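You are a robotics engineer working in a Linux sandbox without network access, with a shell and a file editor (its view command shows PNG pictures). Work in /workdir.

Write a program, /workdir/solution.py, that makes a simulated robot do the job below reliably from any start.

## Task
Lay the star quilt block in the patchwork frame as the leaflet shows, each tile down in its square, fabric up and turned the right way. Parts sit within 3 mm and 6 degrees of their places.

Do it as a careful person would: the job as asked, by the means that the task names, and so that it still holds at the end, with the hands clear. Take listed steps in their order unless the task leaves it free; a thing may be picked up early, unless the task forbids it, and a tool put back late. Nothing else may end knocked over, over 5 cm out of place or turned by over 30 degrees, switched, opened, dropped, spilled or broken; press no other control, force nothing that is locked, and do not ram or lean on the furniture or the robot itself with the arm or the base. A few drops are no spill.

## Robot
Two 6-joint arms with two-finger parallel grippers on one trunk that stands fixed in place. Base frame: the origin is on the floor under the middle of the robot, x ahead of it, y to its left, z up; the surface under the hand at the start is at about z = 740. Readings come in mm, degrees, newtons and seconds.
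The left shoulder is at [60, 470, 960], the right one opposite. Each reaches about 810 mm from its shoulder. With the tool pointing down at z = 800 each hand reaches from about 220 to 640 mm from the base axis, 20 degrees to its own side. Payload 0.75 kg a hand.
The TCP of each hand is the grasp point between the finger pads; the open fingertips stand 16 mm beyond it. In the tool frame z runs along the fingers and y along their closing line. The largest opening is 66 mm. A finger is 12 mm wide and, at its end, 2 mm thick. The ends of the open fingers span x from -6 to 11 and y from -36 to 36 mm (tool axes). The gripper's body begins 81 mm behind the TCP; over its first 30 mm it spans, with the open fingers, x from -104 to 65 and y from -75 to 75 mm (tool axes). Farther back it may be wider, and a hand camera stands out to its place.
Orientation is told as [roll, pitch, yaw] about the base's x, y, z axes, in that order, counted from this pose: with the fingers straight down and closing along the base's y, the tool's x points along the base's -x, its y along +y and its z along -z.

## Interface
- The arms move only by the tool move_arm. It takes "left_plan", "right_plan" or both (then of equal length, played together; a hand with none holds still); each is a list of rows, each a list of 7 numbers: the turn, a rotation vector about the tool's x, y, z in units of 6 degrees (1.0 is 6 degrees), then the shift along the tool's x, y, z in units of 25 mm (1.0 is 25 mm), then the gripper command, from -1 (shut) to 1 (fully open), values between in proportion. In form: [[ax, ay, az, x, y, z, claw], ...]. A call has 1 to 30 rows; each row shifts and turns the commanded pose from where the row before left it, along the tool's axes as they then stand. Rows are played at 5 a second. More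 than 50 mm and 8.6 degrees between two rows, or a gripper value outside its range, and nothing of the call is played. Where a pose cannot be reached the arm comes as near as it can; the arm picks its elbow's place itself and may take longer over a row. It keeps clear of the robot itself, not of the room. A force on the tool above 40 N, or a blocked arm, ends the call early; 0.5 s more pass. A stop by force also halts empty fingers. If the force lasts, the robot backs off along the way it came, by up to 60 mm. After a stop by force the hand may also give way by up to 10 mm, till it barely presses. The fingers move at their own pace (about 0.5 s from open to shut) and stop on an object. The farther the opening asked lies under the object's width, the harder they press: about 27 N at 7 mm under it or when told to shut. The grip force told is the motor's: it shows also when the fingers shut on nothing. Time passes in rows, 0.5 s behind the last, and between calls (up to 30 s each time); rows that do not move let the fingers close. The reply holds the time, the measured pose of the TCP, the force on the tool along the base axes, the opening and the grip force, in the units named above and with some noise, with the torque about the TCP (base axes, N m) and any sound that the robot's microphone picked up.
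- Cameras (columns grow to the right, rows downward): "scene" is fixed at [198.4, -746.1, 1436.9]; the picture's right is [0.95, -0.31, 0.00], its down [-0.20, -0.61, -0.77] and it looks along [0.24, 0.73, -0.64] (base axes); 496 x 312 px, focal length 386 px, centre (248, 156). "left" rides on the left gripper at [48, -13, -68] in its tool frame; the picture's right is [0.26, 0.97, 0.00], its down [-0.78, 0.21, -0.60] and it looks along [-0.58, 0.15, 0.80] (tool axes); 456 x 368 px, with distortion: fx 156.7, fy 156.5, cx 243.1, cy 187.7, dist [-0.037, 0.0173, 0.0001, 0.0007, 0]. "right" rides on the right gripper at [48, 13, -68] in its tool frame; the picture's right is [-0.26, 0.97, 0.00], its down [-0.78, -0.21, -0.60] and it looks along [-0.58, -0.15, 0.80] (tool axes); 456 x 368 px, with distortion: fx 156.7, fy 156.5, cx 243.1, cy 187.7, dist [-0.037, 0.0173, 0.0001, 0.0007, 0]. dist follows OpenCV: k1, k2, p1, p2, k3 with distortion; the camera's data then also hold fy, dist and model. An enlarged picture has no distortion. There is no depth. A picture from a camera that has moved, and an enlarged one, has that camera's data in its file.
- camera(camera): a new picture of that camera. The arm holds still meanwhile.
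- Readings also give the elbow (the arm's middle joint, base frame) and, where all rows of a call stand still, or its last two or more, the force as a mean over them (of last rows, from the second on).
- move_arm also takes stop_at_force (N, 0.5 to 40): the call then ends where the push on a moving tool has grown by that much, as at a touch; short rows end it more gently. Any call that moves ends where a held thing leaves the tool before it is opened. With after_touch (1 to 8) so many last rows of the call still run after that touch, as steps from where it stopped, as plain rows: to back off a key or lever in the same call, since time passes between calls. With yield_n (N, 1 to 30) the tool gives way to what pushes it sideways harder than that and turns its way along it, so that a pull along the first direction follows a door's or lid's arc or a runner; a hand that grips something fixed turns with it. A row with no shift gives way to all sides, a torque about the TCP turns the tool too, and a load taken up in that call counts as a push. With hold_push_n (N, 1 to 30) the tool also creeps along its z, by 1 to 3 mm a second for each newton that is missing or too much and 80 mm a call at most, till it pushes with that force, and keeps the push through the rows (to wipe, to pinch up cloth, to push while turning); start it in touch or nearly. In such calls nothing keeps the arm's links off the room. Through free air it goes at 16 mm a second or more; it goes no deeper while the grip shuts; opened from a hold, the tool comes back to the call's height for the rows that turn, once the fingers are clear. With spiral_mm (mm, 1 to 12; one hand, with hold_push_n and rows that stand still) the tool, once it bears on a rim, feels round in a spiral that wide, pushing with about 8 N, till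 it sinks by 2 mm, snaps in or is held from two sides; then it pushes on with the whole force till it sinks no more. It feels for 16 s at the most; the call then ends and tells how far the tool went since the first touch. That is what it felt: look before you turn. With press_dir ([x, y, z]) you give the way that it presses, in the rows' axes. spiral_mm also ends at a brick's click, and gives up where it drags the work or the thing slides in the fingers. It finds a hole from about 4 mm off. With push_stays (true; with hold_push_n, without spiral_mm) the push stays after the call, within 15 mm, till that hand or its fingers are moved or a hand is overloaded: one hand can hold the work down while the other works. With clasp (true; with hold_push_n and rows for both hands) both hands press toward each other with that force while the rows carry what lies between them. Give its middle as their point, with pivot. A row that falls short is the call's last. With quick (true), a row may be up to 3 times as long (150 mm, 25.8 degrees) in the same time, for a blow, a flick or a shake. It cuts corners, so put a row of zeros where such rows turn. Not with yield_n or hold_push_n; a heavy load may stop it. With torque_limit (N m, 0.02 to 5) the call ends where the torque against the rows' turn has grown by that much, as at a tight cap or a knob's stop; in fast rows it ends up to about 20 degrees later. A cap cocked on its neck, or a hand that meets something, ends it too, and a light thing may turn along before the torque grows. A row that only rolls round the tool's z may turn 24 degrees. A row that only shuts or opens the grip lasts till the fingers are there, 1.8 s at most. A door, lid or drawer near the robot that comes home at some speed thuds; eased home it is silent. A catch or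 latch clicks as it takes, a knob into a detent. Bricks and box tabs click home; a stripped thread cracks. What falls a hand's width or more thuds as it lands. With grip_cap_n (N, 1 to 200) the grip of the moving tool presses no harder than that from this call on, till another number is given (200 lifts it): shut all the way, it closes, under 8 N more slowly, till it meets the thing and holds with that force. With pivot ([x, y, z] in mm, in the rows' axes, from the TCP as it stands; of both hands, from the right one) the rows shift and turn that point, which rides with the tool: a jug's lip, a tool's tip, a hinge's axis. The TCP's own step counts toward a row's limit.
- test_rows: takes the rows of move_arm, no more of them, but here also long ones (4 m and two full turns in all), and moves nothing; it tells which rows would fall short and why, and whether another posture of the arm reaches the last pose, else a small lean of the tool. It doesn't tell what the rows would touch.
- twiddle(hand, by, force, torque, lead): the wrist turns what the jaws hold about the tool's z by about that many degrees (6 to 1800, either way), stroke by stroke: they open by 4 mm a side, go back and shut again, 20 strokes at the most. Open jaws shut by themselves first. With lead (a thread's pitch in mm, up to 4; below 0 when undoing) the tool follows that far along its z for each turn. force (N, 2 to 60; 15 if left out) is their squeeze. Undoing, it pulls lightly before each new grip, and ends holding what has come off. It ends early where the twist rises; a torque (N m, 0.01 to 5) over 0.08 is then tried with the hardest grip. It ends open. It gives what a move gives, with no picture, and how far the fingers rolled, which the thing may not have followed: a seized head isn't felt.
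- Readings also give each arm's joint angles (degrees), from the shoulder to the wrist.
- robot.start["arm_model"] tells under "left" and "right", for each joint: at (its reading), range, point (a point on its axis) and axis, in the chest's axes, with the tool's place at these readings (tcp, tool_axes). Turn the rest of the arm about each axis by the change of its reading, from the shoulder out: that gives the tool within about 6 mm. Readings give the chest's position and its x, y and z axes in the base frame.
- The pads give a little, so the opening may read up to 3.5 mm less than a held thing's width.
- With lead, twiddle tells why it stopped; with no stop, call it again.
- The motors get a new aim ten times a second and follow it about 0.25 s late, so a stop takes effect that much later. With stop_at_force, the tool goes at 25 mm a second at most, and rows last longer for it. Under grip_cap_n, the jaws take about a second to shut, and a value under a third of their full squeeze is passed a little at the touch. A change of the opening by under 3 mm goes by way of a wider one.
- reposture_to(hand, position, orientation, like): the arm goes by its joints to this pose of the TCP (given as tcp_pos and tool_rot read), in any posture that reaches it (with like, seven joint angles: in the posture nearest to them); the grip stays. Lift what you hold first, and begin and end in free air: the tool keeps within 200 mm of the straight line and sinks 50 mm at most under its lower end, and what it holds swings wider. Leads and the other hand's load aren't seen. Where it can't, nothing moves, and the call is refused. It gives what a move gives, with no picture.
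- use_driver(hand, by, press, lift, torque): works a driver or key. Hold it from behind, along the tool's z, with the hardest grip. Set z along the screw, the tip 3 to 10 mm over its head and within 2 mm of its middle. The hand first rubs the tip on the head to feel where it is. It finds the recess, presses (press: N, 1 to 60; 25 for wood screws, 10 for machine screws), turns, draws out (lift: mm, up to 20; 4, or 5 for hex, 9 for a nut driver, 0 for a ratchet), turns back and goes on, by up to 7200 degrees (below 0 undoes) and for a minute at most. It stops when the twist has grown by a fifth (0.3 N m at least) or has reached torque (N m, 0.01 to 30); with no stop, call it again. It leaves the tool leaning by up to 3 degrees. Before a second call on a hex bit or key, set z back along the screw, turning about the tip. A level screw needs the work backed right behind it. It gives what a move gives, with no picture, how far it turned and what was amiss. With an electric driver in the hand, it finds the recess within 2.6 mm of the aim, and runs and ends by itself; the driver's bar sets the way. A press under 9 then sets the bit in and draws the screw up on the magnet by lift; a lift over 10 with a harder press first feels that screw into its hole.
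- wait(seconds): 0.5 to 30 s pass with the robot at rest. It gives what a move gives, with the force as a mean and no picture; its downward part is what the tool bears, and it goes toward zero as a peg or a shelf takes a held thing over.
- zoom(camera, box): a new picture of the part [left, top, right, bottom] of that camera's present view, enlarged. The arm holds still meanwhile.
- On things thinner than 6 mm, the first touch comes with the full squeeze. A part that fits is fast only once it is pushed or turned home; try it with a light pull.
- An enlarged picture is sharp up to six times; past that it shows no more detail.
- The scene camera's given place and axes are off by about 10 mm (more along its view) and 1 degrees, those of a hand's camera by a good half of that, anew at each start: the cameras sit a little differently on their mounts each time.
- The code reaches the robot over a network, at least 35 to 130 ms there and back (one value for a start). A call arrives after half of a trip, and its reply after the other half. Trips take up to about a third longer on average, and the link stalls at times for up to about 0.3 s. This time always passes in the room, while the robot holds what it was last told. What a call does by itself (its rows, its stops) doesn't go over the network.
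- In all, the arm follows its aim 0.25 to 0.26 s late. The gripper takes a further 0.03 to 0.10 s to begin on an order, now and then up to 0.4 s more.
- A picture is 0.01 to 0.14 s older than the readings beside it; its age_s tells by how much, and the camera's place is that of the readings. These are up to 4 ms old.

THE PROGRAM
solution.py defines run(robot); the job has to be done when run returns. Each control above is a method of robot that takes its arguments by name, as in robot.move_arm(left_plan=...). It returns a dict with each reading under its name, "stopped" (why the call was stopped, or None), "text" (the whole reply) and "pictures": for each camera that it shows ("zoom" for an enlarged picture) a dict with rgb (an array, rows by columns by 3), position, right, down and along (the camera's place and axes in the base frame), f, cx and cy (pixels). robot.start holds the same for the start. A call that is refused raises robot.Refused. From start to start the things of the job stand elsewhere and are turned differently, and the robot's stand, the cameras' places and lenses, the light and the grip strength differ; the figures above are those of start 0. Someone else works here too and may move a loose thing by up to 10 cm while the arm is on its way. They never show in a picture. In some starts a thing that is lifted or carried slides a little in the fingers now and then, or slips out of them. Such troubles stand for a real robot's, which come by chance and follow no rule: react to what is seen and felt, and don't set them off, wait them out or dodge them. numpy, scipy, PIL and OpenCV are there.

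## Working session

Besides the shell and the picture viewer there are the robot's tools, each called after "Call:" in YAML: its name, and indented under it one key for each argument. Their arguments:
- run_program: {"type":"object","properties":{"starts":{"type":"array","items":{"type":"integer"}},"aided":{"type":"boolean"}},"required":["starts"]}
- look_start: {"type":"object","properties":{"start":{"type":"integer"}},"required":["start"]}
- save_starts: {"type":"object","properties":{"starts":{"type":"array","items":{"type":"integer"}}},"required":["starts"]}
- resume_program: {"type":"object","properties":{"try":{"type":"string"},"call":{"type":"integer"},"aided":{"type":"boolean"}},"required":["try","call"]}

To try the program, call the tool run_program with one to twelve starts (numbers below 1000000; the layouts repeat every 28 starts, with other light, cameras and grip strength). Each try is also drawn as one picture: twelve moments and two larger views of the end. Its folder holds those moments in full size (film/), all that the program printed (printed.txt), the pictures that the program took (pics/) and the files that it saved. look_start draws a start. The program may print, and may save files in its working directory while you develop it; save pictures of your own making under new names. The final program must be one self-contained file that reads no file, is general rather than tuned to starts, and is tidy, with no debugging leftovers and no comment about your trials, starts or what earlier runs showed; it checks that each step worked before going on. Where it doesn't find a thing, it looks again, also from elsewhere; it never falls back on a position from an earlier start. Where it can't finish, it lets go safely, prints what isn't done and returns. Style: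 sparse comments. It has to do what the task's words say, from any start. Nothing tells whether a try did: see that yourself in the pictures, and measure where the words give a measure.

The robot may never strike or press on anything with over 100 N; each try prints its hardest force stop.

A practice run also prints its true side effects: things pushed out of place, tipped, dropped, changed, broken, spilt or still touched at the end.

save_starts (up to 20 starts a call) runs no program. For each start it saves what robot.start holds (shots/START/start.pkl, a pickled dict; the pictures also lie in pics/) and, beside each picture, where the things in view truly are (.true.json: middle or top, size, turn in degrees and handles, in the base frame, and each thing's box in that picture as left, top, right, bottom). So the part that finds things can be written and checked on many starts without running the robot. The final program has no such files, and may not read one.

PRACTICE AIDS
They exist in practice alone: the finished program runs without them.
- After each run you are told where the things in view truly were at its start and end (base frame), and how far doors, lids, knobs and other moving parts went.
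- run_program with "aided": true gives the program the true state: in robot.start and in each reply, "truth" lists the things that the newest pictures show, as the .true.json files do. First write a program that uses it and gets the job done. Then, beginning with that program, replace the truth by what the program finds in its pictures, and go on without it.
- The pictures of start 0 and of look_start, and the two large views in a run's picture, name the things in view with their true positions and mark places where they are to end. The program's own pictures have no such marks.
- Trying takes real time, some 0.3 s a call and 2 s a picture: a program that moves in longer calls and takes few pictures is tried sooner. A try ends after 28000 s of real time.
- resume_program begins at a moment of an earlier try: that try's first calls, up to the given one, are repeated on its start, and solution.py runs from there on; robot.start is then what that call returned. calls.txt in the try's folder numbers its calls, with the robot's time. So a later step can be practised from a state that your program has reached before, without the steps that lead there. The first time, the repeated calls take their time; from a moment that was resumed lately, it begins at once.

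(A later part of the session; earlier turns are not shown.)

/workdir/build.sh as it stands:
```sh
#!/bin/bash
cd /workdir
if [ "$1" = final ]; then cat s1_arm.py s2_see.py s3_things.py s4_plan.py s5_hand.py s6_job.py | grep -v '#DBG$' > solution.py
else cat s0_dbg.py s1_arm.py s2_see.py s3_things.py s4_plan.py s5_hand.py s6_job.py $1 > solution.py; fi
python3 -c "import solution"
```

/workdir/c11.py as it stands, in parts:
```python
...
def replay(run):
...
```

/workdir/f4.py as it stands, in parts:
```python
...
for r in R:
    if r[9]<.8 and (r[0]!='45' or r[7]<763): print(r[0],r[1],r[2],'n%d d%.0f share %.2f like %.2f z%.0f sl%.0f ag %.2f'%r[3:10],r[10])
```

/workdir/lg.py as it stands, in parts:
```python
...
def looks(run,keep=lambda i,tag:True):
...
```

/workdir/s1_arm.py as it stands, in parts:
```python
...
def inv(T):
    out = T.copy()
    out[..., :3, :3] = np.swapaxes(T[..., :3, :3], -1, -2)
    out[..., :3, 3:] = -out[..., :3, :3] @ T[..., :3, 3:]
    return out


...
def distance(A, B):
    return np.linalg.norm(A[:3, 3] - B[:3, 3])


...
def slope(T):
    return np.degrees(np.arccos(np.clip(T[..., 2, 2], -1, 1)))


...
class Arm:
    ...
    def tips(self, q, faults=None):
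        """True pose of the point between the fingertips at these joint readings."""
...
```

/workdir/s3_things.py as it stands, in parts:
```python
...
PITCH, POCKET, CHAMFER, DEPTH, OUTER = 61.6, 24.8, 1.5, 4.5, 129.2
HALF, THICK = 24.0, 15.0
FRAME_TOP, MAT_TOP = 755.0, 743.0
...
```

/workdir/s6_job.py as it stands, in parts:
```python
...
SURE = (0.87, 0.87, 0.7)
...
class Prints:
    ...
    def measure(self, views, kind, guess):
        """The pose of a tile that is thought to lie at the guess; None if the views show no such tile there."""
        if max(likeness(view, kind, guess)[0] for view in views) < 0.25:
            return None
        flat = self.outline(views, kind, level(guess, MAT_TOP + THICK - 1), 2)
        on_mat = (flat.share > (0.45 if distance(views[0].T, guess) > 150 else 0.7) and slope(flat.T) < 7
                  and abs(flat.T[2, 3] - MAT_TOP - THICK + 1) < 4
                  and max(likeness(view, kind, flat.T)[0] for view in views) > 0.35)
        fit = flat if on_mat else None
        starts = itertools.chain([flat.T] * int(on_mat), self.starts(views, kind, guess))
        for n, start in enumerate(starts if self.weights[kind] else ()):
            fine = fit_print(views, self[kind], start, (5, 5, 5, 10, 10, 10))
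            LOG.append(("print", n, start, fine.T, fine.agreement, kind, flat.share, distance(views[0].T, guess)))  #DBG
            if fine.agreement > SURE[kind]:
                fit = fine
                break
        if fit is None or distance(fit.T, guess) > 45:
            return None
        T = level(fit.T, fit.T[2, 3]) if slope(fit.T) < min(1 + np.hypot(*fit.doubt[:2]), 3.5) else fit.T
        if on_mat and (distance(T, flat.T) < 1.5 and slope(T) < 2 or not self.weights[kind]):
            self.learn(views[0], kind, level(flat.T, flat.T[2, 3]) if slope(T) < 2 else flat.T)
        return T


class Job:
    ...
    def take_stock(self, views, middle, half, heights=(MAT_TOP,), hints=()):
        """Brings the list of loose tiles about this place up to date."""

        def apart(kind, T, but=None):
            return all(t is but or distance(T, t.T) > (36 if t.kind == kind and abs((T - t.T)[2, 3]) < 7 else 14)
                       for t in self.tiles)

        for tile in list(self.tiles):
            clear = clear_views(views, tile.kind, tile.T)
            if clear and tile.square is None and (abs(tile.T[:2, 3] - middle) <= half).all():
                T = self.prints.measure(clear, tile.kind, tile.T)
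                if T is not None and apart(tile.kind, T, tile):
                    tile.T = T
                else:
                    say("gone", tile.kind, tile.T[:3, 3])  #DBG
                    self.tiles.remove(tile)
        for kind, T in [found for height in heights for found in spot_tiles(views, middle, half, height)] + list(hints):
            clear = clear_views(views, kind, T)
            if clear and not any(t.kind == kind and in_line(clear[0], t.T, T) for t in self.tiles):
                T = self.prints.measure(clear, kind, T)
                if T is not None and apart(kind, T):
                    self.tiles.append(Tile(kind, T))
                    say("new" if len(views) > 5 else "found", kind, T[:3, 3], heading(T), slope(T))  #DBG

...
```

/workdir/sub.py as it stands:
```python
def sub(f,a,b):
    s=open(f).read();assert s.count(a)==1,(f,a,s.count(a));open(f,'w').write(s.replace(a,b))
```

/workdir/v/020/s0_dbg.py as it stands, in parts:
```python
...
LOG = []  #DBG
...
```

```bash
cd /workdir && cat s4_plan.py; for f in s0_dbg.py t1.py g1.py g5.py g6.py g7.py sub.py; do echo "#### $f"; cat $f; done; sed -n 1,40p lg.py
```

```text
# ---------------------------------------------------------------- planning

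# The leaflet's block from above, far row first: each square's tile and the turn of its coloured half.
BLOCK = (((GREEN, 270), (RED, 90), (RED, 180), (GREEN, 180)),
         ((RED, 270), (YELLOW, 90), (YELLOW, 0), (RED, 0)),
         ((RED, 180), (YELLOW, 180), (YELLOW, 270), (RED, 90)),
         ((GREEN, 0), (RED, 0), (RED, 270), (GREEN, 90)))
SQUARES = [(kind, shift(-MIDDLES[row], -MIDDLES[column], THICK - DEPTH) @ about(2, float(turn)))
           for row, line in enumerate(BLOCK) for column, (kind, turn) in enumerate(line)]

# Grips: the tile's side, the hand's lean about the closing line (camera up) and the way off the middle.
SIDE, LEAN, OFF = np.array([(side, lean, off) for side in (0, 90, 180, 270) for lean, off in (
    (-18, -8), (-18, 0), (-9, 0), (0, 0), (9, 0), (18, 0), (18, 10), (27, 0), (27, 10), (36, 0), (36, 10))], float).T
GRIP_COST = (LEAN / np.where(LEAN > 0, 70, 25)) ** 2 + abs(OFF) / 50
# Ways to come at a tile: twisted, tilted, or gripping higher up.
TWIST, TILT, HIGHER = grid((0, 10, -10, 20, -20), (0, 5, -5), (0, 2.5)).T[:, :, None]
# A green tile's rows of dots may run another way than in the leaflet only if there is no other way to lay it.
OTHER_TURN = 12.0
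# Far squares are reached with the tile tipped, its low edge first.
TIPPING = np.array([0.0] + [s * a for a in range(4, 33, 4) for s in (1, -1)])
HOVER, CARRY, DROP = 45.0, 30.0, 2.0
PARTED, WIDEST = 58.0, 66.0
BODY = np.vstack([grid((-26, 20), (-76, -38, 0, 38, 76), (-86, -112)), grid((30, 60), (-30, 0, 30), [-84]),
                  grid((-50, 50), (-50, 50), [-215])]
                 + [grid([x], (-24, 0, 24), [z]) for x, z in ((-65, -97), (-109, -107), (-122, -127))])


class Tile:
    def __init__(self, kind, T):
        self.kind, self.T = kind, T
        self.square = self.seat = self.hold = self.origin = None
        self.restings, self.pushes, self.failed = 0, 0, []

    def doubts(self, arm):
        """What speaks against each grip, for being like one that has failed on this tile."""
        return sum(0.5 * (SIDE == SIDE[g]) + (np.arange(len(SIDE)) == g) for a, g in self.failed if a is arm)


def hand_points(width):
    finger = finger_section(width, (0, 4, 8, 12, 17, 24, 34, 45))
    finger = np.vstack([finger, (finger[16:24] + finger[24:]) / 2, grid((-30, 26), (width / 2, width / 2 + 24), [-60])])
    return np.vstack([finger, finger * (1, -1, 1), BODY])


class Room:
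    """A map of the heights of all that the hand must keep clear of."""
    CELL, ORIGIN, CELLS = 2.0, np.array([0, -800]), (480, 800)

    def __init__(self, frame, tiles):
        x, y = np.indices(self.CELLS, np.float32) * self.CELL + np.float32(self.ORIGIN)[:, None, None]
        heights = np.full(self.CELLS, MAT_TOP - 3, np.float32)
        heights[(x < 170) & (abs(y) < 170)] = 1500
        (foot, right, _), (top, left, tall) = LEAFLET[0], LEAFLET[3]
        x, y = x - frame[0, 3] - foot + LEAFLET_PLAY[0], y - frame[1, 3]
        under = (x > 0) & (y > right - LEAFLET_PLAY[1]) & (y < left + LEAFLET_PLAY[1])
        heights[under] = MAT_TOP + 10 + x[under] * tall / (top - foot)
        solids = [apply(frame, grid((-OUTER, OUTER), (-OUTER, OUTER), [0]))] + [apply(t.T, TILE_BOX) for t in tiles]
        for corners in sorted(solids, key=lambda c: c[:, 2].max()):
            hull = cv2.convexHull(np.int32(np.round((corners[:, :2] - self.ORIGIN) / self.CELL))[:, ::-1].copy())
            cv2.fillConvexPoly(heights, hull, float(corners[:, 2].max()))
        self.near, self.wide = (cv2.dilate(heights, cv2.getStructuringElement(cv2.MORPH_ELLIPSE, (n, n)))
                                for n in (3, 7))

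    def clearance(self, T, points):
        """Least height of the points over the map, with a narrow and a wide margin."""
        P = apply(T, points)
        cell = np.clip(np.round((P[..., :2] - self.ORIGIN) / self.CELL).astype(int), 0, np.subtract(self.CELLS, 1))
        return [(P[..., 2] - heights[cell[..., 0], cell[..., 1]]).min(-1) for heights in (self.near, self.wide)]


def pose_cost(arm, room, T, width):
    """What speaks against the fingertips standing at these poses; infinite where they cannot."""
    cost = np.full(T.shape[:-2], np.inf)
    wrist = T[..., :3, 3] - 216 * T[..., :3, 2] - arm.shoulder
    near = np.linalg.norm(wrist, axis=-1) < 630
    if near.any():
        q = arm.solve(T[near], 4)
        spare = np.minimum(leeway(q), leeway(arm.solve(shift(z=HOVER) @ T[near], 3)))
        narrow, wide = room.clearance(T[near], hand_points(width))
        cost[near] = np.where((spare > 0.5) & (narrow > 2), 0.6 * (wide < 2) + np.maximum(1 - spare / 4, 0) ** 2
                              + np.maximum(1 - (q[:, 4] - LOWEST[4]) / 15, 0), np.inf)
    return cost


def grips(twist=0.0, tilt=0.0, higher=0.0):
    depth = 10 - 5 * np.sin(np.radians(abs(LEAN))) - HALF * np.sin(np.radians(abs(tilt))) - higher
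    return about(2, SIDE) @ shift(OFF, 0, -depth) @ about(2, twist) @ about(0, tilt) @ about(1, LEAN) @ DOWN


def opening(twist):
    return min(PARTED + 0.45 * abs(twist), WIDEST)


def tipped(side, angle):
    edge = about(2, side) @ shift(0, -np.sign(angle) * HALF, -THICK)
    return edge @ about(0, angle) @ inv(edge)


def tipping_cost(angle):
    return 0.5 * (angle != 0) + abs(angle) / 16 + (angle / 14) ** 2


def pick_costs(arm, room, T):
    """Costs of taking the tile at T, by way of approach and grip."""
    poses = T @ grips(TWIST, TILT, HIGHER)
    cost = (TWIST / 20) ** 2 + abs(TILT) / 7 + HIGHER / 5 + np.where(abs(OFF) + 0.45 * abs(TWIST) > 15, np.inf, 0)
    for twist in np.unique(abs(TWIST)):
        ways = abs(TWIST[:, 0]) == twist
        cost[ways] += pose_cost(arm, room, poses[ways], opening(twist))
    return cost + GRIP_COST


def lay_costs(arm, room, seat):
    """Costs of laying a tile into this seat, by grip."""
    angle = TIPPING[:, None]
    poses = shift(z=DEPTH + DROP) @ seat @ tipped(SIDE, angle) @ grips()
    return (pose_cost(arm, room, poses, PARTED) + tipping_cost(angle)).min(0)


def resting_places(arms, frame, tiles):
    """Poses on free parts of the mat where a tile can be put down to be gripped anew."""
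    places = apply(frame, grid(np.arange(-130, 131, 15), np.r_[-330:-174:15, 180:331:15], [0]))
    for tile in tiles:
        places = places[np.linalg.norm(places[:, :2] - tile.T[:2, 3], axis=1) > 76]
    reach = np.array([np.linalg.norm(places[:, :2] - arm.shoulder[:2], axis=1) for arm in arms])
    chosen = []
    for merit in [reach.max(0)] + [abs(r - best) for r in reach for best in (470, 560)]:
        for i in np.argsort(merit + 0.2 * abs(places[:, 1] - frame[1, 3])):
            if all(np.linalg.norm(places[i] - p) > 40 for p in chosen):
                chosen.append(places[i])
                break
    turns = about(2, np.arange(0, 360, 15.0))
    return np.reshape([shift(x, y, MAT_TOP + THICK + DROP) @ turns for x, y, _ in chosen], (-1, 4, 4))


def angles(T):
    return Rotation.from_matrix((T @ DOWN)[:3, :3]).as_euler("ZXY", degrees=True)


def route(arm, room, frame, start, goal, points, laden):
    """Joint readings along a free way between two poses; a held tile stays low and level where it can."""
    t = np.linspace(0, 1, 41)[:, None]
    a, b = angles(start), angles(goal)
    A, B = start[:3, 3], goal[:3, 3]
    turn = wrap(b[0] - a[0])
    vias = [(A + B) / 2] + [(frame[0, 3] + x, y * arm.side, max(A[2], B[2]))
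                            for x, y in grid((-135, -70, 0), (40, 130, 220, 310))]
    middle = np.interp(t, (0, 0.3, 0.7, 1), (0, 1, 1, 0))
    ends = np.array([start, goal])
    need = min(14, room.clearance(ends, points)[1].min() - 2)
    spare = min(0, leeway(arm.solve(ends)).min() - 0.3)
    ways = itertools.product((turn, turn - 360 * np.sign(turn)), vias, (0, 1), (0, 0.5, 1))
    for yaw, via, pause, upright in sorted(ways, key=lambda w: (
            np.linalg.norm(A - w[1]) + np.linalg.norm(B - w[1]) + 20 * w[2] + (600 if laden else 60) * w[3])):
        knots = (0, 0.3, 0.7, 1) if pause else (0, 0.5, 0.5, 1)
        at = np.stack([np.interp(t[:, 0], knots, p) for p in zip(A, via, via, B)], -1) + 40 * upright * middle * Z
        turned = np.interp(t, (0.25, 0.75), (0, 1)) if pause else t
        r = (a + turned * np.r_[yaw, b[1:] - a[1:]]) * (1 - upright * middle * (0, 1, 1))
        path = shift(*at.T) @ about(2, r[:, 0]) @ about(0, r[:, 1]) @ about(1, r[:, 2]) @ DOWN
        if abs(np.diff(arm.joints(path @ inv(TIPS))[:, 5])).max() > 200 and abs(yaw) > 40:
            continue
        q = arm.solve(path, 4)
        if (leeway(q).min() >= spare and abs(np.diff(q, axis=0)).max() < 30
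                and room.clearance(path, points)[1].min() >= need):
            return q
    return None


def viewpoint(arm, room, place, height, roll, lean, apart):
    """A pose that shows this place with about this wrist roll and lean, if asked well apart from another view."""
    yaws, leans, back = grid(np.arange(0, 360, 15), np.arange(-20, 41, 10), np.arange(0, 201, 25)).T
    toward = arm.shoulder[:2] - place[:2]
    x, y = (place[:2] + back[:, None] * toward / np.linalg.norm(toward)).T
    poses = shift(x, y, FRAME_TOP + height) @ about(2, yaws) @ about(1, leans) @ DOWN
    camera = (poses @ inv(TIPS) @ arm.mount)[:, :3]
    sight = poses[:, :3, 2] - 0.15 * poses[:, :3, 0]
    hit = camera[:, :, 3] + sight * ((FRAME_TOP - camera[:, 2, 3]) / sight[:, 2])[:, None]
    poses[:, :2, 3] += np.stack([x, y], -1) - hit[:, :2]
    q = arm.solve(poses, 3)
    cost = abs(q[:, 5] - roll) / 40 + abs(leans - lean) / 15 + back / 30
    if apart is not None:
        cost += np.maximum(70 - np.linalg.norm((arm.camera(q) - apart)[:, :2, 3], axis=1), 0) / 5
    cost[(leeway(q) < 3) | (q[:, 4] < 25) | (room.clearance(poses, hand_points(WIDEST))[1] < 35)] = np.inf
    return poses[cost.argmin()] if np.isfinite(cost.min()) else None


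def pressing_pose(arm, room, spot, way):
    """The cost and the pose in which the shut fingers best press on this spot and draw along the way."""
    yaws, leans = grid(np.arange(0, 360, 15), np.arange(0, 51, 10)).T
    poses = shift(*spot) @ about(2, yaws) @ about(1, leans) @ DOWN @ shift(np.minimum(leans, 5))
    cost = leans / 30 + sum(pose_cost(arm, room, shift(*at) @ poses, 0) for at in (0 * way, way))
    cost[np.isfinite(cost) & (leeway(arm.solve(shift(z=-10) @ poses, 3)) < 0)] = np.inf
    return cost.min(), poses[cost.argmin()]


def drags(arms, frame, tiles, tile):
    """Ways to draw a tile that no grip reaches, best first."""
    room = Room(frame, [t for t in tiles if t is not tile])
    if any(np.isfinite(pick_costs(arm, room, tile.T).min()) for arm in arms):
        return []
    turns, lengths = grid(np.arange(0, 360, 30), (20, 45)).T
    outline, ranked = TILE_EDGES[0] - THICK * Z, []
    for way in about(2, turns)[:, :3, 0] * lengths[:, None]:
        poses = shift(*np.linspace(0.4, 1, 4) * way[:, None]) @ tile.T
        if room.clearance(poses, outline)[0].min() > -6:
            cost = min(min(pick_costs(arm, room, poses[-1]).min(), 20) for arm in arms)
            ranked.append((cost + min(np.linalg.norm(poses[-1, :3, 3] - arm.shoulder) for arm in arms) / 40, way))
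    return [way for _, way in sorted(ranked, key=lambda r: r[0])]


def covers(tile, seat):
    local = abs(inv(seat) @ tile.T)[:2]
    return (local[:, 3] < HALF + 2 + HALF * local[:, :2].sum(1)).all()


def plan_moves(arms, frame, tiles, kind, squares):
    """The next moves toward filling these squares, best first: (arm, tile, grip, square or resting pose)."""
    loose = [t for t in tiles if t.square is None]
    seats = [frame @ SQUARES[s][1] for s in squares]
    blockers = [[t for t in loose if covers(t, seat)] for seat in seats]
    own = [t for t in loose if t.kind == kind]
    picks = {}
    for tile in set(own + sum(blockers, [])):
        room = Room(frame, [t for t in tiles if t is not tile])
        picks[tile] = np.array([pick_costs(arm, room, tile.T).min(0) + tile.doubts(arm) for arm in arms])
        if any(t.T[2, 3] > tile.T[2, 3] + 4 and covers(t, tile.T) for t in loose):
            picks[tile] += 50
    lays = []
    for seat, inside in zip(seats, blockers):
        room = Room(frame, [t for t in tiles if t not in inside])
        cost = np.array([lay_costs(arm, room, seat) for arm in arms])
        any_turn = np.tile(cost.reshape(2, 4, -1).min(1), 4) + OTHER_TURN
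        lays.append(np.minimum(cost, any_turn) if kind == GREEN else cost)
    places, room = resting_places(arms, frame, tiles), Room(frame, tiles)
    rests = np.stack([pose_cost(arm, room, places[:, None] @ grips(), PARTED) for arm in arms], 1)

    def moves(tile, onward, square=None):
        costs = [picks[tile] + rests + onward[:, None, None] + 1.2 + 2 * tile.restings]
        if square is not None:
            costs.append((picks[tile] + lays[square])[None])
        costs = np.concatenate(costs)
        best = np.transpose(np.unravel_index(np.argsort(costs, None)[:4], costs.shape))
        return [(costs[p, a, g], arms[a], tile, g, places[p] if p < len(places) else squares[square])
                for p, a, g in best if np.isfinite(costs[p, a, g])]

    table = [[moves(tile, (rests + GRIP_COST + lays[s]).min((1, 2), initial=np.inf), s)
              if all(t is tile for t in blockers[s]) else [] for s in range(len(squares))] for tile in own]
    costs = np.reshape([[m[0][0] if m else 99 for m in row] for row in table], (len(own), len(squares)))
    pairs = sorted(zip(*linear_sum_assignment(costs)), key=lambda p: (not blockers[p[1]], -lays[p[1]].min()))
    ranked = [m for i, s in pairs for m in table[i][s]]
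    clearing = [m for tile in sum(blockers, []) for m in moves(tile, np.zeros(len(places)))]
    return [m[1:] for m in ranked + clearing]


#### s0_dbg.py
import pickle  #DBG
LOG = []  #DBG
TEST = None  #DBG
def say(*a):  #DBG
    import numpy  #DBG
    with numpy.printoptions(precision=1, suppress=True, linewidth=200):  #DBG
        s = " ".join("%.1f" % x if isinstance(x, float) else str(x) for x in a)  #DBG
    LOG.append(("say", s)); open("say.txt", "a").write(s + "\n")  #DBG
def dbg(Job, robot):  #DBG
    try: Job(robot).work()  #DBG
    finally: pickle.dump(LOG, open("log.pkl", "wb"))  #DBG
#### t1.py

_travel, _n = Hand.travel, [0]
def _drop_travel(self, path):
    if self.holding:
        _n[0] += 1
        rng = np.random.default_rng(_n[0] + int(self.shoulder[1] * 1000) % 1000)
        if _n[0] % 3 == 2:
            k = int(len(path) * rng.uniform(0.55, 1.0))
            _travel(self, path[:k])
            say("TEST DROP", self.at[:3, 3])
            self.opening, self.holding = 58, False
            self.send(np.zeros((3, 6)))
            self.opening, self.holding = 0, True
            self.send(np.zeros((3, 6)))
    _travel(self, path)
Hand.travel = _drop_travel
#### g1.py
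from lg import *
import solution
solution.say=lambda *a:None
def state(run,keep=lambda i,tag:True):
    L=pickle.load(open(f'runs/{run}/log.pkl','rb'));LK=[e for e in L if e[0]=='look'];V=looks(run,keep)
    ps=[(i,e[12]) for i,e in enumerate(LK) if e[12] and all(e[12]['weights'])]
    for i,v in enumerate(V):
        v.P=Prints();v.P.__dict__=copy.deepcopy(min(ps,key=lambda p:abs(p[0]-i))[1])
    return V
if __name__=='__main__':
  ims=[]
  for run in ('021_start58','021_start73'):
    V=state(run);n=0
    for i,v in enumerate(V):
        if v.tag!='hunt': continue
        A=v.after
        for k,e in enumerate(A):
            if e[0]=='say' and e[1].startswith('found') and n<8:
                m=[x for x in A[:k] if x[0]=='measure'][-1];p=[x for x in A[:k] if x[0]=='print'][-1];T=m[3]@pose(p[1][:3],p[1][3:])
                if T[2,3]<774: continue
                n+=1;out=[]
                U=T
                for _ in range(4):
                    f=fit_print([v],v.P[m[1]],U,(8,8,5,10,10,10));U=f.T;out.append('z%.0f %.2f'%(U[2,3],f.agreement))
                print(run[-2:],i,m[1],'guess %.0f outline %.0f sh %.2f d%.0f print %.0f %.2f'%(m[2][2,3],m[3][2,3],m[4],m[7],T[2,3],p[2]),out)
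                ims.append(crop(v,T,5,38,Ts=[T]))
  cv2.imwrite('v/f1.png',np.vstack([np.hstack(ims[i:i+4]) for i in range(0,16,4)])[...,::-1])
#### g5.py
# survey bench
from c11 import *
for run in sys.argv[1:]:
    J,L,V=replay(run);t=time.time();LOG.clear();J.take_stock(V,J.frame[:2,3],(260,460))
    tr=geo.truth(int(run.split('start')[1])%28);D=[];off=J.frame[:2,3]-(np.round((J.frame[:2,3]-(482,-30))/50)*50+(482,-30))
    for x in J.tiles:
        u=min(tr,key=lambda u:np.linalg.norm(u['centre'][:2]-x.T[:2,3]));D.append((np.linalg.norm(u['centre'][:2]+off-x.T[:2,3]),abs(wrap(heading(x.T)-u['yaw']-(0,180,-90)[x.kind])),abs(slope(x.T)-u['tilt']),abs(x.T[2,3]-757)))
    P=[e for e in LOG if e[0]=='print']
    print(run,np.bincount([x.kind for x in J.tiles]),'%.1fs'%(time.time()-t),'max err',np.max(D,0),'prints',np.bincount([e[1] for e in P]))
#### g6.py
# hunt bench: every hunt view, loose tiles unknown
from g1 import *
import time,geo
for run in sys.argv[1:]:
    V=state(run,lambda i,tag:tag=='hunt' and (i<100 or i%2==0));seen=[];t0=time.time();n=0
    class R: start=geo.load(int(run.split('start')[1])%28)
    J=Job(R);last=-9
    for i,v in enumerate(V):
        if hasattr(v,'skip'): continue
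        last=last+1 if V[i-1].tag=='hunt' else 0
        if last>7 and i%4: continue
        n+=1;J.frame,J.prints=v.frame,v.P;J.tiles=[]
        for k,T,sq,seat in v.tiles:
            if sq is not None: t=Tile(k,T);t.square=sq;J.tiles.append(t)
        m=len(J.tiles);c=v.T[:3,3]+v.T[:3,2]*(757-v.T[2,3])/v.T[2,2];LOG.clear()
        J.take_stock([v],v.arm.tips(v.q)[:2,3],(160,160),HEIGHTS)
        for t in J.tiles[m:]:
            for s in seen:
                if s[0]==t.kind and distance(s[1][0],t.T)<15: s[1].append(t.T);s[2].append(i);break
            else: seen.append([t.kind,[t.T],[i]])
    print(run,n,'views %.1f s each'%((time.time()-t0)/n))
    for k,Ts,ii in seen:
        Ts=np.array(Ts);print('  ',k,Ts[:,:3,3].mean(0).round(),'sd',Ts[:,:3,3].std(0).max().round(1),'slope %.0f..%.0f'%(slope(Ts).min(),slope(Ts).max()),'n',len(ii),ii[:3],flush=True)
#### g7.py
from g1 import *
import geo
def one(run,i):
    v=state(run,lambda k,tag:k==i)[i]
    class R: start=geo.load(int(run.split('start')[1])%28)
    J=Job(R);J.frame,J.prints=v.frame,v.P;J.tiles=[]
    for k,T,sq,seat in v.tiles:
        if sq is not None: t=Tile(k,T);t.square=sq;J.tiles.append(t)
    m=len(J.tiles);LOG.clear();J.take_stock([v],v.arm.tips(v.q)[:2,3],(160,160),HEIGHTS);print(run,i)
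    for e in LOG:
        if e[0]=='print': print('  ',e[5],e[1],e[2][:3,3].round(),'%.0f'%slope(e[2]),'->',e[3][:3,3].round(),'%.0f ag %.2f sh %.2f d%.0f'%(slope(e[3]),e[4],e[6],e[7]))
    return [cv2.resize(crop(v,t.T,5,40,Ts=[t.T]),(300,300)) for t in J.tiles[m:]]
ims=[]
for a in sys.argv[1:]: ims+=one('021_start'+a.split(':')[0],int(a.split(':')[1]))
ims+=[ims[0]*0]*(-len(ims)%5)
cv2.imwrite('v/f1.png',np.vstack([np.hstack(ims[i:i+5]) for i in range(0,len(ims),5)])[...,::-1])
#### sub.py
def sub(f,a,b):
    s=open(f).read();assert s.count(a)==1,(f,a,s.count(a));open(f,'w').write(s.replace(a,b))
import sys,pickle
from solution import *
np.set_printoptions(precision=1,suppress=True,linewidth=220)
def dump(run,a,b,kinds=None):
    L=pickle.load(open(f'runs/{run}/log.pkl','rb'));n=-1
    for e in L:
        if e[0]=='look': n+=1
        if not a<=n<=b or (kinds and e[0] not in kinds): continue
        if e[0]=='look': print('LOOK',n,e[1],e[2],e[3],e[4])
        elif e[0]=='miss': print('   miss',e[1],e[2])
        elif e[0]=='note': print('   note %.0f'%e[2],e[4]-e[3] if e[4] is not None else '',e[5],e[6],e[7],e[8] or '')
        elif e[0]=='frame': print('   frame',offset(e[1],e[2]),e[3],'%.2f'%e[4],e[5])
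        elif e[0]=='hold': print('   hold',gap(e[1],e[2]),'%.2f %.2f'%e[3:5],e[5])
        elif e[0]=='measure': print('   meas',e[1],e[3][:3,3],gap(e[2],e[3]),'%.2f %.2f n%d d%.0f'%e[4:8])
        elif e[0]=='dots': print('   dots',np.round(e[1],2).tolist())
        elif e[0]=='print': print('   print',e[1],'%.2f'%e[2])
        elif e[0]=='say': print(e[1])
        elif e[0]=='moved' and e[1]>.3: print('   moved %.1f'%e[1])
if __name__=='__main__': dump(sys.argv[1],int(sys.argv[2]),int(sys.argv[3]),sys.argv[4:])
def looks(run,keep=lambda i,tag:True):
    import geo
    L=pickle.load(open(f'runs/{run}/log.pkl','rb'));out=[]
    for i,e in enumerate(L):
        if e[0]=='look' and not keep(len(out),e[1]): out.append(type('V',(),dict(tag=e[1],skip=True))())
        elif e[0]=='look':
            a=Arm.__new__(Arm);a.name=e[2];a.side=1 if e[2]=='left' else -1;a.faults=e[6];a.mount=e[7]
            a.shoulder=e[11] if len(e)>11 else Arm(e[2],geo.load(int(run.split('start')[1])%28)).shoulder
            v=View(e[5],a.camera(e[3]),e[8]);v=v.without([(a.tips(e[3]),s) for s in finger_solids(e[4])]+[(e[9],LEAFLET)])
            v.tag,v.arm,v.q,v.frame,v.tiles,v.raw,v.width=e[1],a,e[3],e[9],e[10],e[5]['rgb'],e[4]
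            v.after=list(itertools.takewhile(lambda x:x[0]!='look',L[i+1:]));out.append(v)
    return out
def crop(v,T,sc=4,r=45,pts=(),Ts=()):
    c=v.project(T,np.zeros((1,3)))[0];M=np.array([[sc,0,sc*(r-c[0])],[0,sc,sc*(r-c[1])]])
    im=cv2.warpAffine(v.raw,M,(2*r*sc,2*r*sc),flags=cv2.INTER_CUBIC);im=(255*(im/255)**.7).astype(np.uint8)
    for P,col in zip(Ts,((0,255,0),(255,0,255),(0,255,255))):
        for p in v.project(P,TILE_EDGES[0])@M[:,:2].T+M[:,2]: cv2.circle(im,tuple(np.int32(p.round())),1,col,-1)
    for p in pts: cv2.circle(im,tuple(np.int32((M[:,:2]@p+M[:,2]).round())),1,(255,255,0),-1)
    return im
```

```bash
cd /workdir && cat c11.py | head -40 && python3 - <<'E'
from sub import sub
sub('s6_job.py','''        fit = flat if on_mat else None
        starts''','''        fit, best = flat if on_mat else None, SURE[kind]
        starts''')
sub('s6_job.py','''            if fine.agreement > SURE[kind]:
                fit = fine
                break
''','''            if fine.agreement > best and fine.T[2, 3] > MAT_TOP + 5:
                fit, best = fine, fine.agreement
            if best > SURE[kind] + 0.08:
                break
''')
sub('s6_job.py','''        def apart(kind, T, but=None):
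            return all(t is but or distance(T, t.T) > (36 if t.kind == kind and abs((T - t.T)[2, 3]) < 7 else 14)
                       for t in self.tiles)
''','''        def has_room(kind, T, but=None):
            if T is None or abs(inv(self.frame) @ T)[:2, 3].max() < OUTER + HALF / 2 and T[2, 3] < FRAME_TOP + 6.5:
                return False
            return all(t is but or distance(T, t.T) > (36 if t.kind == kind and abs((T - t.T)[2, 3]) < 7 else 14)
                       for t in self.tiles)
''')
sub('s6_job.py','if T is not None and apart(tile.kind, T, tile):','if has_room(tile.kind, T, tile):')
sub('s6_job.py','if T is not None and apart(kind, T):','if has_room(kind, T):')
E
./build.sh
cat > g8.py <<'E'
# pick looks in order, with prints learnt by the present code
from c11 import *
for run in sys.argv[1:]:
    J,L,V=replay(run);LOG.clear();J.take_stock(V,J.frame[:2,3],(260,460));del L,V
    print(run,np.bincount([x.kind for x in J.tiles]))
    for i,v in enumerate(looks(run,lambda i,tag:tag=='pick')):
        if hasattr(v,'skip'): continue
        tip=v.arm.tips(v.q);k,T,sq,_=min(v.tiles,key=lambda t:distance(t[1],tip))
        LOG.clear();w=J.prints.weights[k];t=time.time();U=J.prints.measure([v],k,T)
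        P=[e for e in LOG if e[0]=='print']
        print(' ',i,k,'None' if U is None else 'z %.1f sl %.0f'%(U[2,3],slope(U)),'learn' if J.prints.weights[k]!=w else '-----','sh %.2f'%P[0][6] if P else '',['%.2f z%.0f'%(e[4],e[3][2,3]) for e in P],'%.1fs'%(time.time()-t))
E
OMP_NUM_THREADS=1 timeout 500 python3 g8.py 021_start58 021_start73
```

```text
from lg import *
import geo,time,solution
solution.say=lambda *a: None
def replay(run):
    L=pickle.load(open(f'runs/{run}/log.pkl','rb'));st=int(run.split('start')[1])%28
    class R: start=geo.load(st)
    J=Job(R);lk={}
    for e in L:
        if e[0]=='look': lk.setdefault(e[2],e)
    for h in J.hands: e=lk[h.name];h.faults,h.mount,h.white,h.shoulder=e[6],e[7],e[8],e[11]
    J.frame=[e for e in L if e[0]=='look'][0][9];H={h.name:h for h in J.hands}
    return J,L,[J.view(H[e[1]],e[2],e[3]) for e in L if e[0]=='survey']
if __name__=='__main__':
  for run in sys.argv[1:]:
    J,L,V=replay(run);t=time.time();LOG.clear();J.take_stock(V,J.frame[:2,3],(260,460));print(run,len(J.tiles),'%.1fs'%(time.time()-t))
    for e in LOG:
        if e[0]=='dots': print('dots',np.round(e[1],2).tolist())
    print(np.round([e[2] for e in LOG if e[0]=='print'],2).tolist())
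    tr=geo.truth(int(run.split('start')[1])%28);D=[]
    for t in J.tiles:
        u=min(tr,key=lambda u:np.linalg.norm(u['centre'][:2]-t.T[:2,3]));D.append((t.kind,wrap(heading(t.T)-u['yaw']),slope(t.T),u['tilt'],t.T[2,3]))
    print(np.array(D).T)
    t=time.time();fit_print(V[:1],J.prints[0],J.tiles[0].T,(5,)*6);print(time.time()-t)
021_start58 [4 8 3]
  0 0 z 757.5 sl 0 learn sh 0.78 ['0.97 z758'] 0.0s
  5 0 z 757.7 sl 0 ----- sh 0.60 ['0.99 z758'] 0.0s
  7 0 z 757.8 sl 0 ----- sh 0.52 ['0.99 z758'] 0.0s
  12 0 z 756.6 sl 5 ----- sh 0.61 ['0.99 z757'] 0.0s
  17 0 z 770.6 sl 0 ----- sh 0.37 ['0.98 z771'] 0.0s
  19 0 z 770.7 sl 0 ----- sh 0.24 ['0.99 z771'] 0.0s
  24 1 z 756.9 sl 0 learn sh 0.95 ['0.97 z757'] 0.0s
  29 1 z 756.4 sl 0 learn sh 0.90 ['0.99 z756'] 0.0s
  31 1 z 773.5 sl 19 ----- sh 0.45 ['0.99 z773'] 0.0s
  36 1 z 756.3 sl 0 ----- sh 0.74 ['0.99 z756'] 0.1s
  41 1 z 756.2 sl 0 ----- sh 0.74 ['0.98 z756'] 0.1s
  43 1 z 767.4 sl 23 ----- sh 0.58 ['0.99 z767'] 0.0s
  48 1 z 756.5 sl 0 learn sh 0.94 ['0.99 z756'] 0.0s
  53 1 z 757.1 sl 0 ----- sh 0.85 ['0.99 z757'] 0.0s
  55 1 z 776.2 sl 25 ----- sh 0.43 ['0.99 z776'] 0.1s
  60 1 z 756.9 sl 0 learn sh 0.95 ['0.99 z757'] 0.0s
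  65 1 z 755.6 sl 0 ----- sh 0.69 ['0.99 z756'] 0.1s
  66 1 z 763.7 sl 14 ----- sh 0.35 ['-0.13 z793', '0.11 z798', '0.99 z764'] 0.5s
  69 1 z 769.8 sl 0 ----- sh 0.37 ['0.99 z770'] 0.1s
  93 2 z 756.9 sl 0 learn sh 0.98 ['0.90 z757'] 0.1s
  98 2 z 757.1 sl 0 learn sh 0.94 ['0.93 z757'] 0.1s
  118 2 z 775.1 sl 15 ----- sh 0.29 ['0.88 z775'] 0.1s
  123 2 z 756.7 sl 0 learn sh 0.94 ['0.87 z757'] 0.1s
021_start73 [4 8 4]
  3 0 None -----  [] 0.0s
  4 0 None -----  [] 0.0s
  10 0 None -----  [] 0.0s
  17 0 None -----  [] 0.0s
  24 0 None -----  [] 0.0s
  34 0 z 757.7 sl 0 ----- sh 0.65 ['0.98 z758'] 0.1s
  36 0 z 757.2 sl 0 learn sh 0.77 ['0.98 z757'] 0.1s
  41 0 z 756.4 sl 0 ----- sh 0.10 ['0.09 z768', '0.07 z777', '0.99 z756'] 0.7s
  44 0 z 756.7 sl 0 ----- sh 0.50 ['1.00 z757'] 0.1s
  49 0 z 756.8 sl 0 ----- sh 0.61 ['0.99 z757'] 0.1s
  51 0 z 769.9 sl 0 ----- sh 0.39 ['1.00 z770'] 0.1s
  61 0 z 756.5 sl 0 ----- sh 0.59 ['0.99 z757'] 0.1s
  62 0 z 756.7 sl 0 ----- sh 0.60 ['0.99 z757'] 0.1s
  67 1 z 757.1 sl 0 learn sh 0.84 ['0.99 z757'] 0.1s
  68 1 None -----  [] 0.0s
  69 1 z 757.9 sl 0 learn sh 0.90 ['0.99 z758'] 0.1s
  77 1 z 758.1 sl 0 learn sh 0.81 ['1.00 z758'] 0.1s
  78 1 None -----  [] 0.0s
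  79 1 None -----  [] 0.0s
  80 1 z 757.3 sl 0 learn sh 0.73 ['0.99 z757'] 0.1s
  88 1 z 757.8 sl 0 learn sh 0.84 ['1.00 z758'] 0.1s
  90 1 z 769.9 sl 5 ----- sh 0.55 ['0.97 z770'] 0.1s
  91 1 z 770.7 sl 0 ----- sh 0.58 ['0.99 z771'] 0.1s
  94 1 z 756.9 sl 0 learn sh 0.82 ['1.00 z757'] 0.1s
  99 1 z 757.3 sl 0 learn sh 0.77 ['1.00 z757'] 0.1s
  100 1 z 756.5 sl 0 learn sh 0.77 ['1.00 z757'] 0.1s
  105 1 None -----  [] 0.0s
  111 1 z 770.6 sl 0 ----- sh 0.48 ['1.00 z771'] 0.1s
  116 1 z 757.4 sl 0 learn sh 0.90 ['1.00 z757'] 0.1s
  118 1 z 757.8 sl 9 ----- sh 0.26 ['0.36 z780', '0.31 z794', '1.00 z758'] 0.6s
  119 1 z 757.4 sl 0 learn sh 0.84 ['0.99 z757'] 0.1s
  124 1 z 757.1 sl 0 learn sh 0.94 ['0.99 z757'] 0.1s
  129 1 z 757.5 sl 0 learn sh 0.95 ['1.00 z758'] 0.1s
  131 1 z 770.7 sl 0 ----- sh 0.35 ['0.99 z771'] 0.1s
  136 1 z 769.5 sl 0 ----- sh 0.44 ['0.99 z769'] 0.1s
  141 0 z 762.6 sl 8 ----- sh 0.23 ['0.02 z790', '0.07 z772', '0.99 z763'] 0.7s
  142 1 z 764.0 sl 18 ----- sh 0.35 ['0.99 z764'] 0.1s
  143 1 None -----  [] 0.0s
  146 1 None -----  [] 0.0s
  147 1 z 757.1 sl 0 learn sh 0.76 ['0.99 z757'] 0.1s
  152 2 z 757.5 sl 0 learn sh 0.92 ['0.93 z757'] 0.1s
  157 2 z 756.7 sl 0 learn sh 0.88 ['0.90 z757'] 0.1s
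  177 2 z 757.5 sl 0 learn sh 0.81 ['0.89 z757'] 0.1s
  182 2 z 756.9 sl 0 learn sh 0.96 ['0.93 z757'] 0.1s
  189 2 z 768.4 sl 41 ----- sh 0.40 ['0.08 z759', '0.06 z756', '0.84 z768'] 0.7s
```

```bash
cd /workdir && grep -n "gone\|put back\|TEST" runs/021_start73/say.txt | head -50; export OMP_NUM_THREADS=1; timeout 280 python3 g6.py 021_start58; timeout 280 python3 g6.py 021_start73
```

```text
20:gone 0 [ 664.9 -181.3  774.5]
22:gone 0 [ 569.  -171.5  774.7]
28:gone 0 [ 535.  -308.1  770.9]
31:gone 1 [ 671.5 -337.6  782.9]
33:gone 1 [ 509.7 -182.1  770.9]
35:gone 1 [ 490.8 -181.7  771.5]
38:gone 0 [ 535.3 -291.9  778.8]
42:gone 1 [ 672.1 -335.3  782.1]
44:gone 1 [ 507.3 -179.7  767.9]
46:gone 0 [ 535.1 -290.6  779.1]
51:gone 1 [ 462.2 -270.9  774.3]
52:gone 1 [ 508.3 -181.3  769.6]
56:TEST DROP [ 535.7 -219.3  795.8]
58:gone 1 [ 490.6 -182.1  772.2]
59:gone 0 [ 668.2 -154.   780.5]
63:gone 1 [ 500.5 -175.4  772.3]
68:gone 0 [ 670.2 -175.5  771.5]
70:gone 0 [ 682.7 -170.8  757.1]
79:TEST DROP [491.7  20.1 792.3]
82:gone 0 [573.2 -24.6 780.3]
95:TEST DROP [585.2 -45.2 799. ]
97:gone 1 [ 498.1 -170.1  757.5]
107:put back
109:TEST DROP [ 551.6 -114.3  801.1]
111:gone 1 [ 456.1 -270.2  758.3]
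112:gone 1 [ 456.1 -270.2  758.3]
114:gone 1 [578.5 294.1 757.6]
125:put back
127:TEST DROP [535.7 -87.7 793.5]
141:TEST DROP [439.5  62.6 789.2]
147:gone 1 [ 692.9 -315.2  782.3]
156:TEST DROP [ 478.4 -229.2  780.5]
161:gone 1 [ 412.3 -165.1  776.1]
162:gone 1 [499.6 -87.9 782.3]
174:TEST DROP [429.5  -0.7 792.7]
186:gone 0 [571.1 -22.6 778.8]
189:TEST DROP [ 560.6 -168.2  785.5]
191:gone 1 [ 699.8 -340.8  757.2]
195:gone 1 [ 568.  -179.7  773. ]
205:gone 0 [578.7 211.9 757.4]
207:TEST DROP [505.4 140.5 791.6]
209:gone 0 [566.6  44.1 777.8]
212:gone 0 [504.2  63.7 777.3]
215:gone 1 [438.1  64.3 777.6]
217:gone 0 [560.   67.6 781.3]
218:gone 1 [627.3  65.2 778.8]
220:gone 1 [446.7  -4.8 778.8]
221:gone 1 [622.4  -2.9 780.3]
228:gone 0 [555.4  42.5 776. ]
229:gone 1 [553.3 -70.7 773.7]
021_start58 41 views 1.9 s each
   0 [ 435. -125.  771.] sd 0.0 slope 0..0 n 1 [6]
   1 [ 417. -212.  755.] sd 2.1 slope 0..0 n 2 [18, 42]
   0 [412. -72. 771.] sd 0.0 slope 0..0 n 1 [18]
   1 [416.  73. 771.] sd 0.0 slope 16..16 n 1 [30]
   2 [403. 245. 756.] sd 0.7 slope 0..0 n 2 [30, 88]
   1 [ 369. -312.  752.] sd 0.0 slope 0..0 n 1 [42]
   1 [ 374. -166.  765.] sd 0.0 slope 22..22 n 1 [42]
   1 [503.  24. 777.] sd 0.0 slope 20..20 n 1 [54]
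   2 [564. 162. 756.] sd 0.6 slope 0..0 n 2 [67, 81]
   1 [346. -79. 770.] sd 0.0 slope 0..0 n 1 [68]
   2 [ 286. -324.  758.] sd 1.2 slope 0..0 n 4 [77, 84, 134]
   2 [ 476. -372.  754.] sd 2.4 slope 0..0 n 4 [77, 80, 84]
   2 [ 340. -105.  775.] sd 0.3 slope 15..15 n 2 [99, 102]
021_start73 69 views 2.1 s each
   2 [ 625. -266.  757.] sd 0.4 slope 0..0 n 21 [0, 1, 2]
   1 [ 498. -170.  757.] sd 1.3 slope 0..4 n 12 [0, 13, 14]
   0 [ 682. -171.  757.] sd 0.4 slope 0..0 n 5 [0, 16, 23]
   0 [ 668. -194.  757.] sd 0.0 slope 0..0 n 1 [1]
   0 [ 579. -170.  757.] sd 0.0 slope 0..0 n 1 [2]
   1 [ 699. -341.  758.] sd 0.6 slope 0..0 n 15 [2, 7, 8]
   0 [ 525. -309.  757.] sd 0.2 slope 0..0 n 12 [7, 8, 9]
   1 [ 456. -270.  757.] sd 0.8 slope 0..0 n 17 [7, 8, 9]
   2 [ 375. -256.  758.] sd 0.2 slope 0..0 n 14 [7, 8, 11]
   1 [ 418. -170.  758.] sd 0.0 slope 0..0 n 1 [31]
   0 [ 545. -223.  757.] sd 0.0 slope 0..0 n 1 [35]
   0 [ 698. -159.  757.] sd 0.1 slope 0..0 n 2 [42, 43]
   0 [492.  21. 770.] sd 0.0 slope 0..0 n 1 [50]
   0 [568. 187. 758.] sd 0.0 slope 0..0 n 1 [50]
   1 [418. 212. 757.] sd 0.2 slope 0..0 n 3 [56, 57, 59]
   1 [418. 275. 757.] sd 0.0 slope 0..0 n 1 [59]
   0 [579. 212. 757.] sd 0.0 slope 0..0 n 1 [60]
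   2 [498. 294. 757.] sd 0.3 slope 0..0 n 2 [60, 158]
   1 [576. -62. 770.] sd 0.0 slope 11..11 n 1 [89]
   1 [ 564. -125.  764.] sd 2.6 slope 13..24 n 3 [89, 108, 110]
   1 [526. -82. 779.] sd 0.0 slope 36..36 n 1 [89]
   1 [ 404. -158.  757.] sd 0.9 slope 0..0 n 2 [108, 110]
   1 [510. -90. 770.] sd 0.0 slope 0..0 n 1 [110]
   1 [430.  -0. 769.] sd 0.0 slope 0..0 n 1 [130]
   1 [439.  63. 769.] sd 0.0 slope 0..0 n 1 [130]
   2 [506. 157. 767.] sd 1.2 slope 41..41 n 4 [158, 190, 194]
```

```bash
cd /workdir && ./build.sh t1.py && mkdir -p v/022 && cp s[0-6]_*.py v/022/
```

```text
(no output)
```

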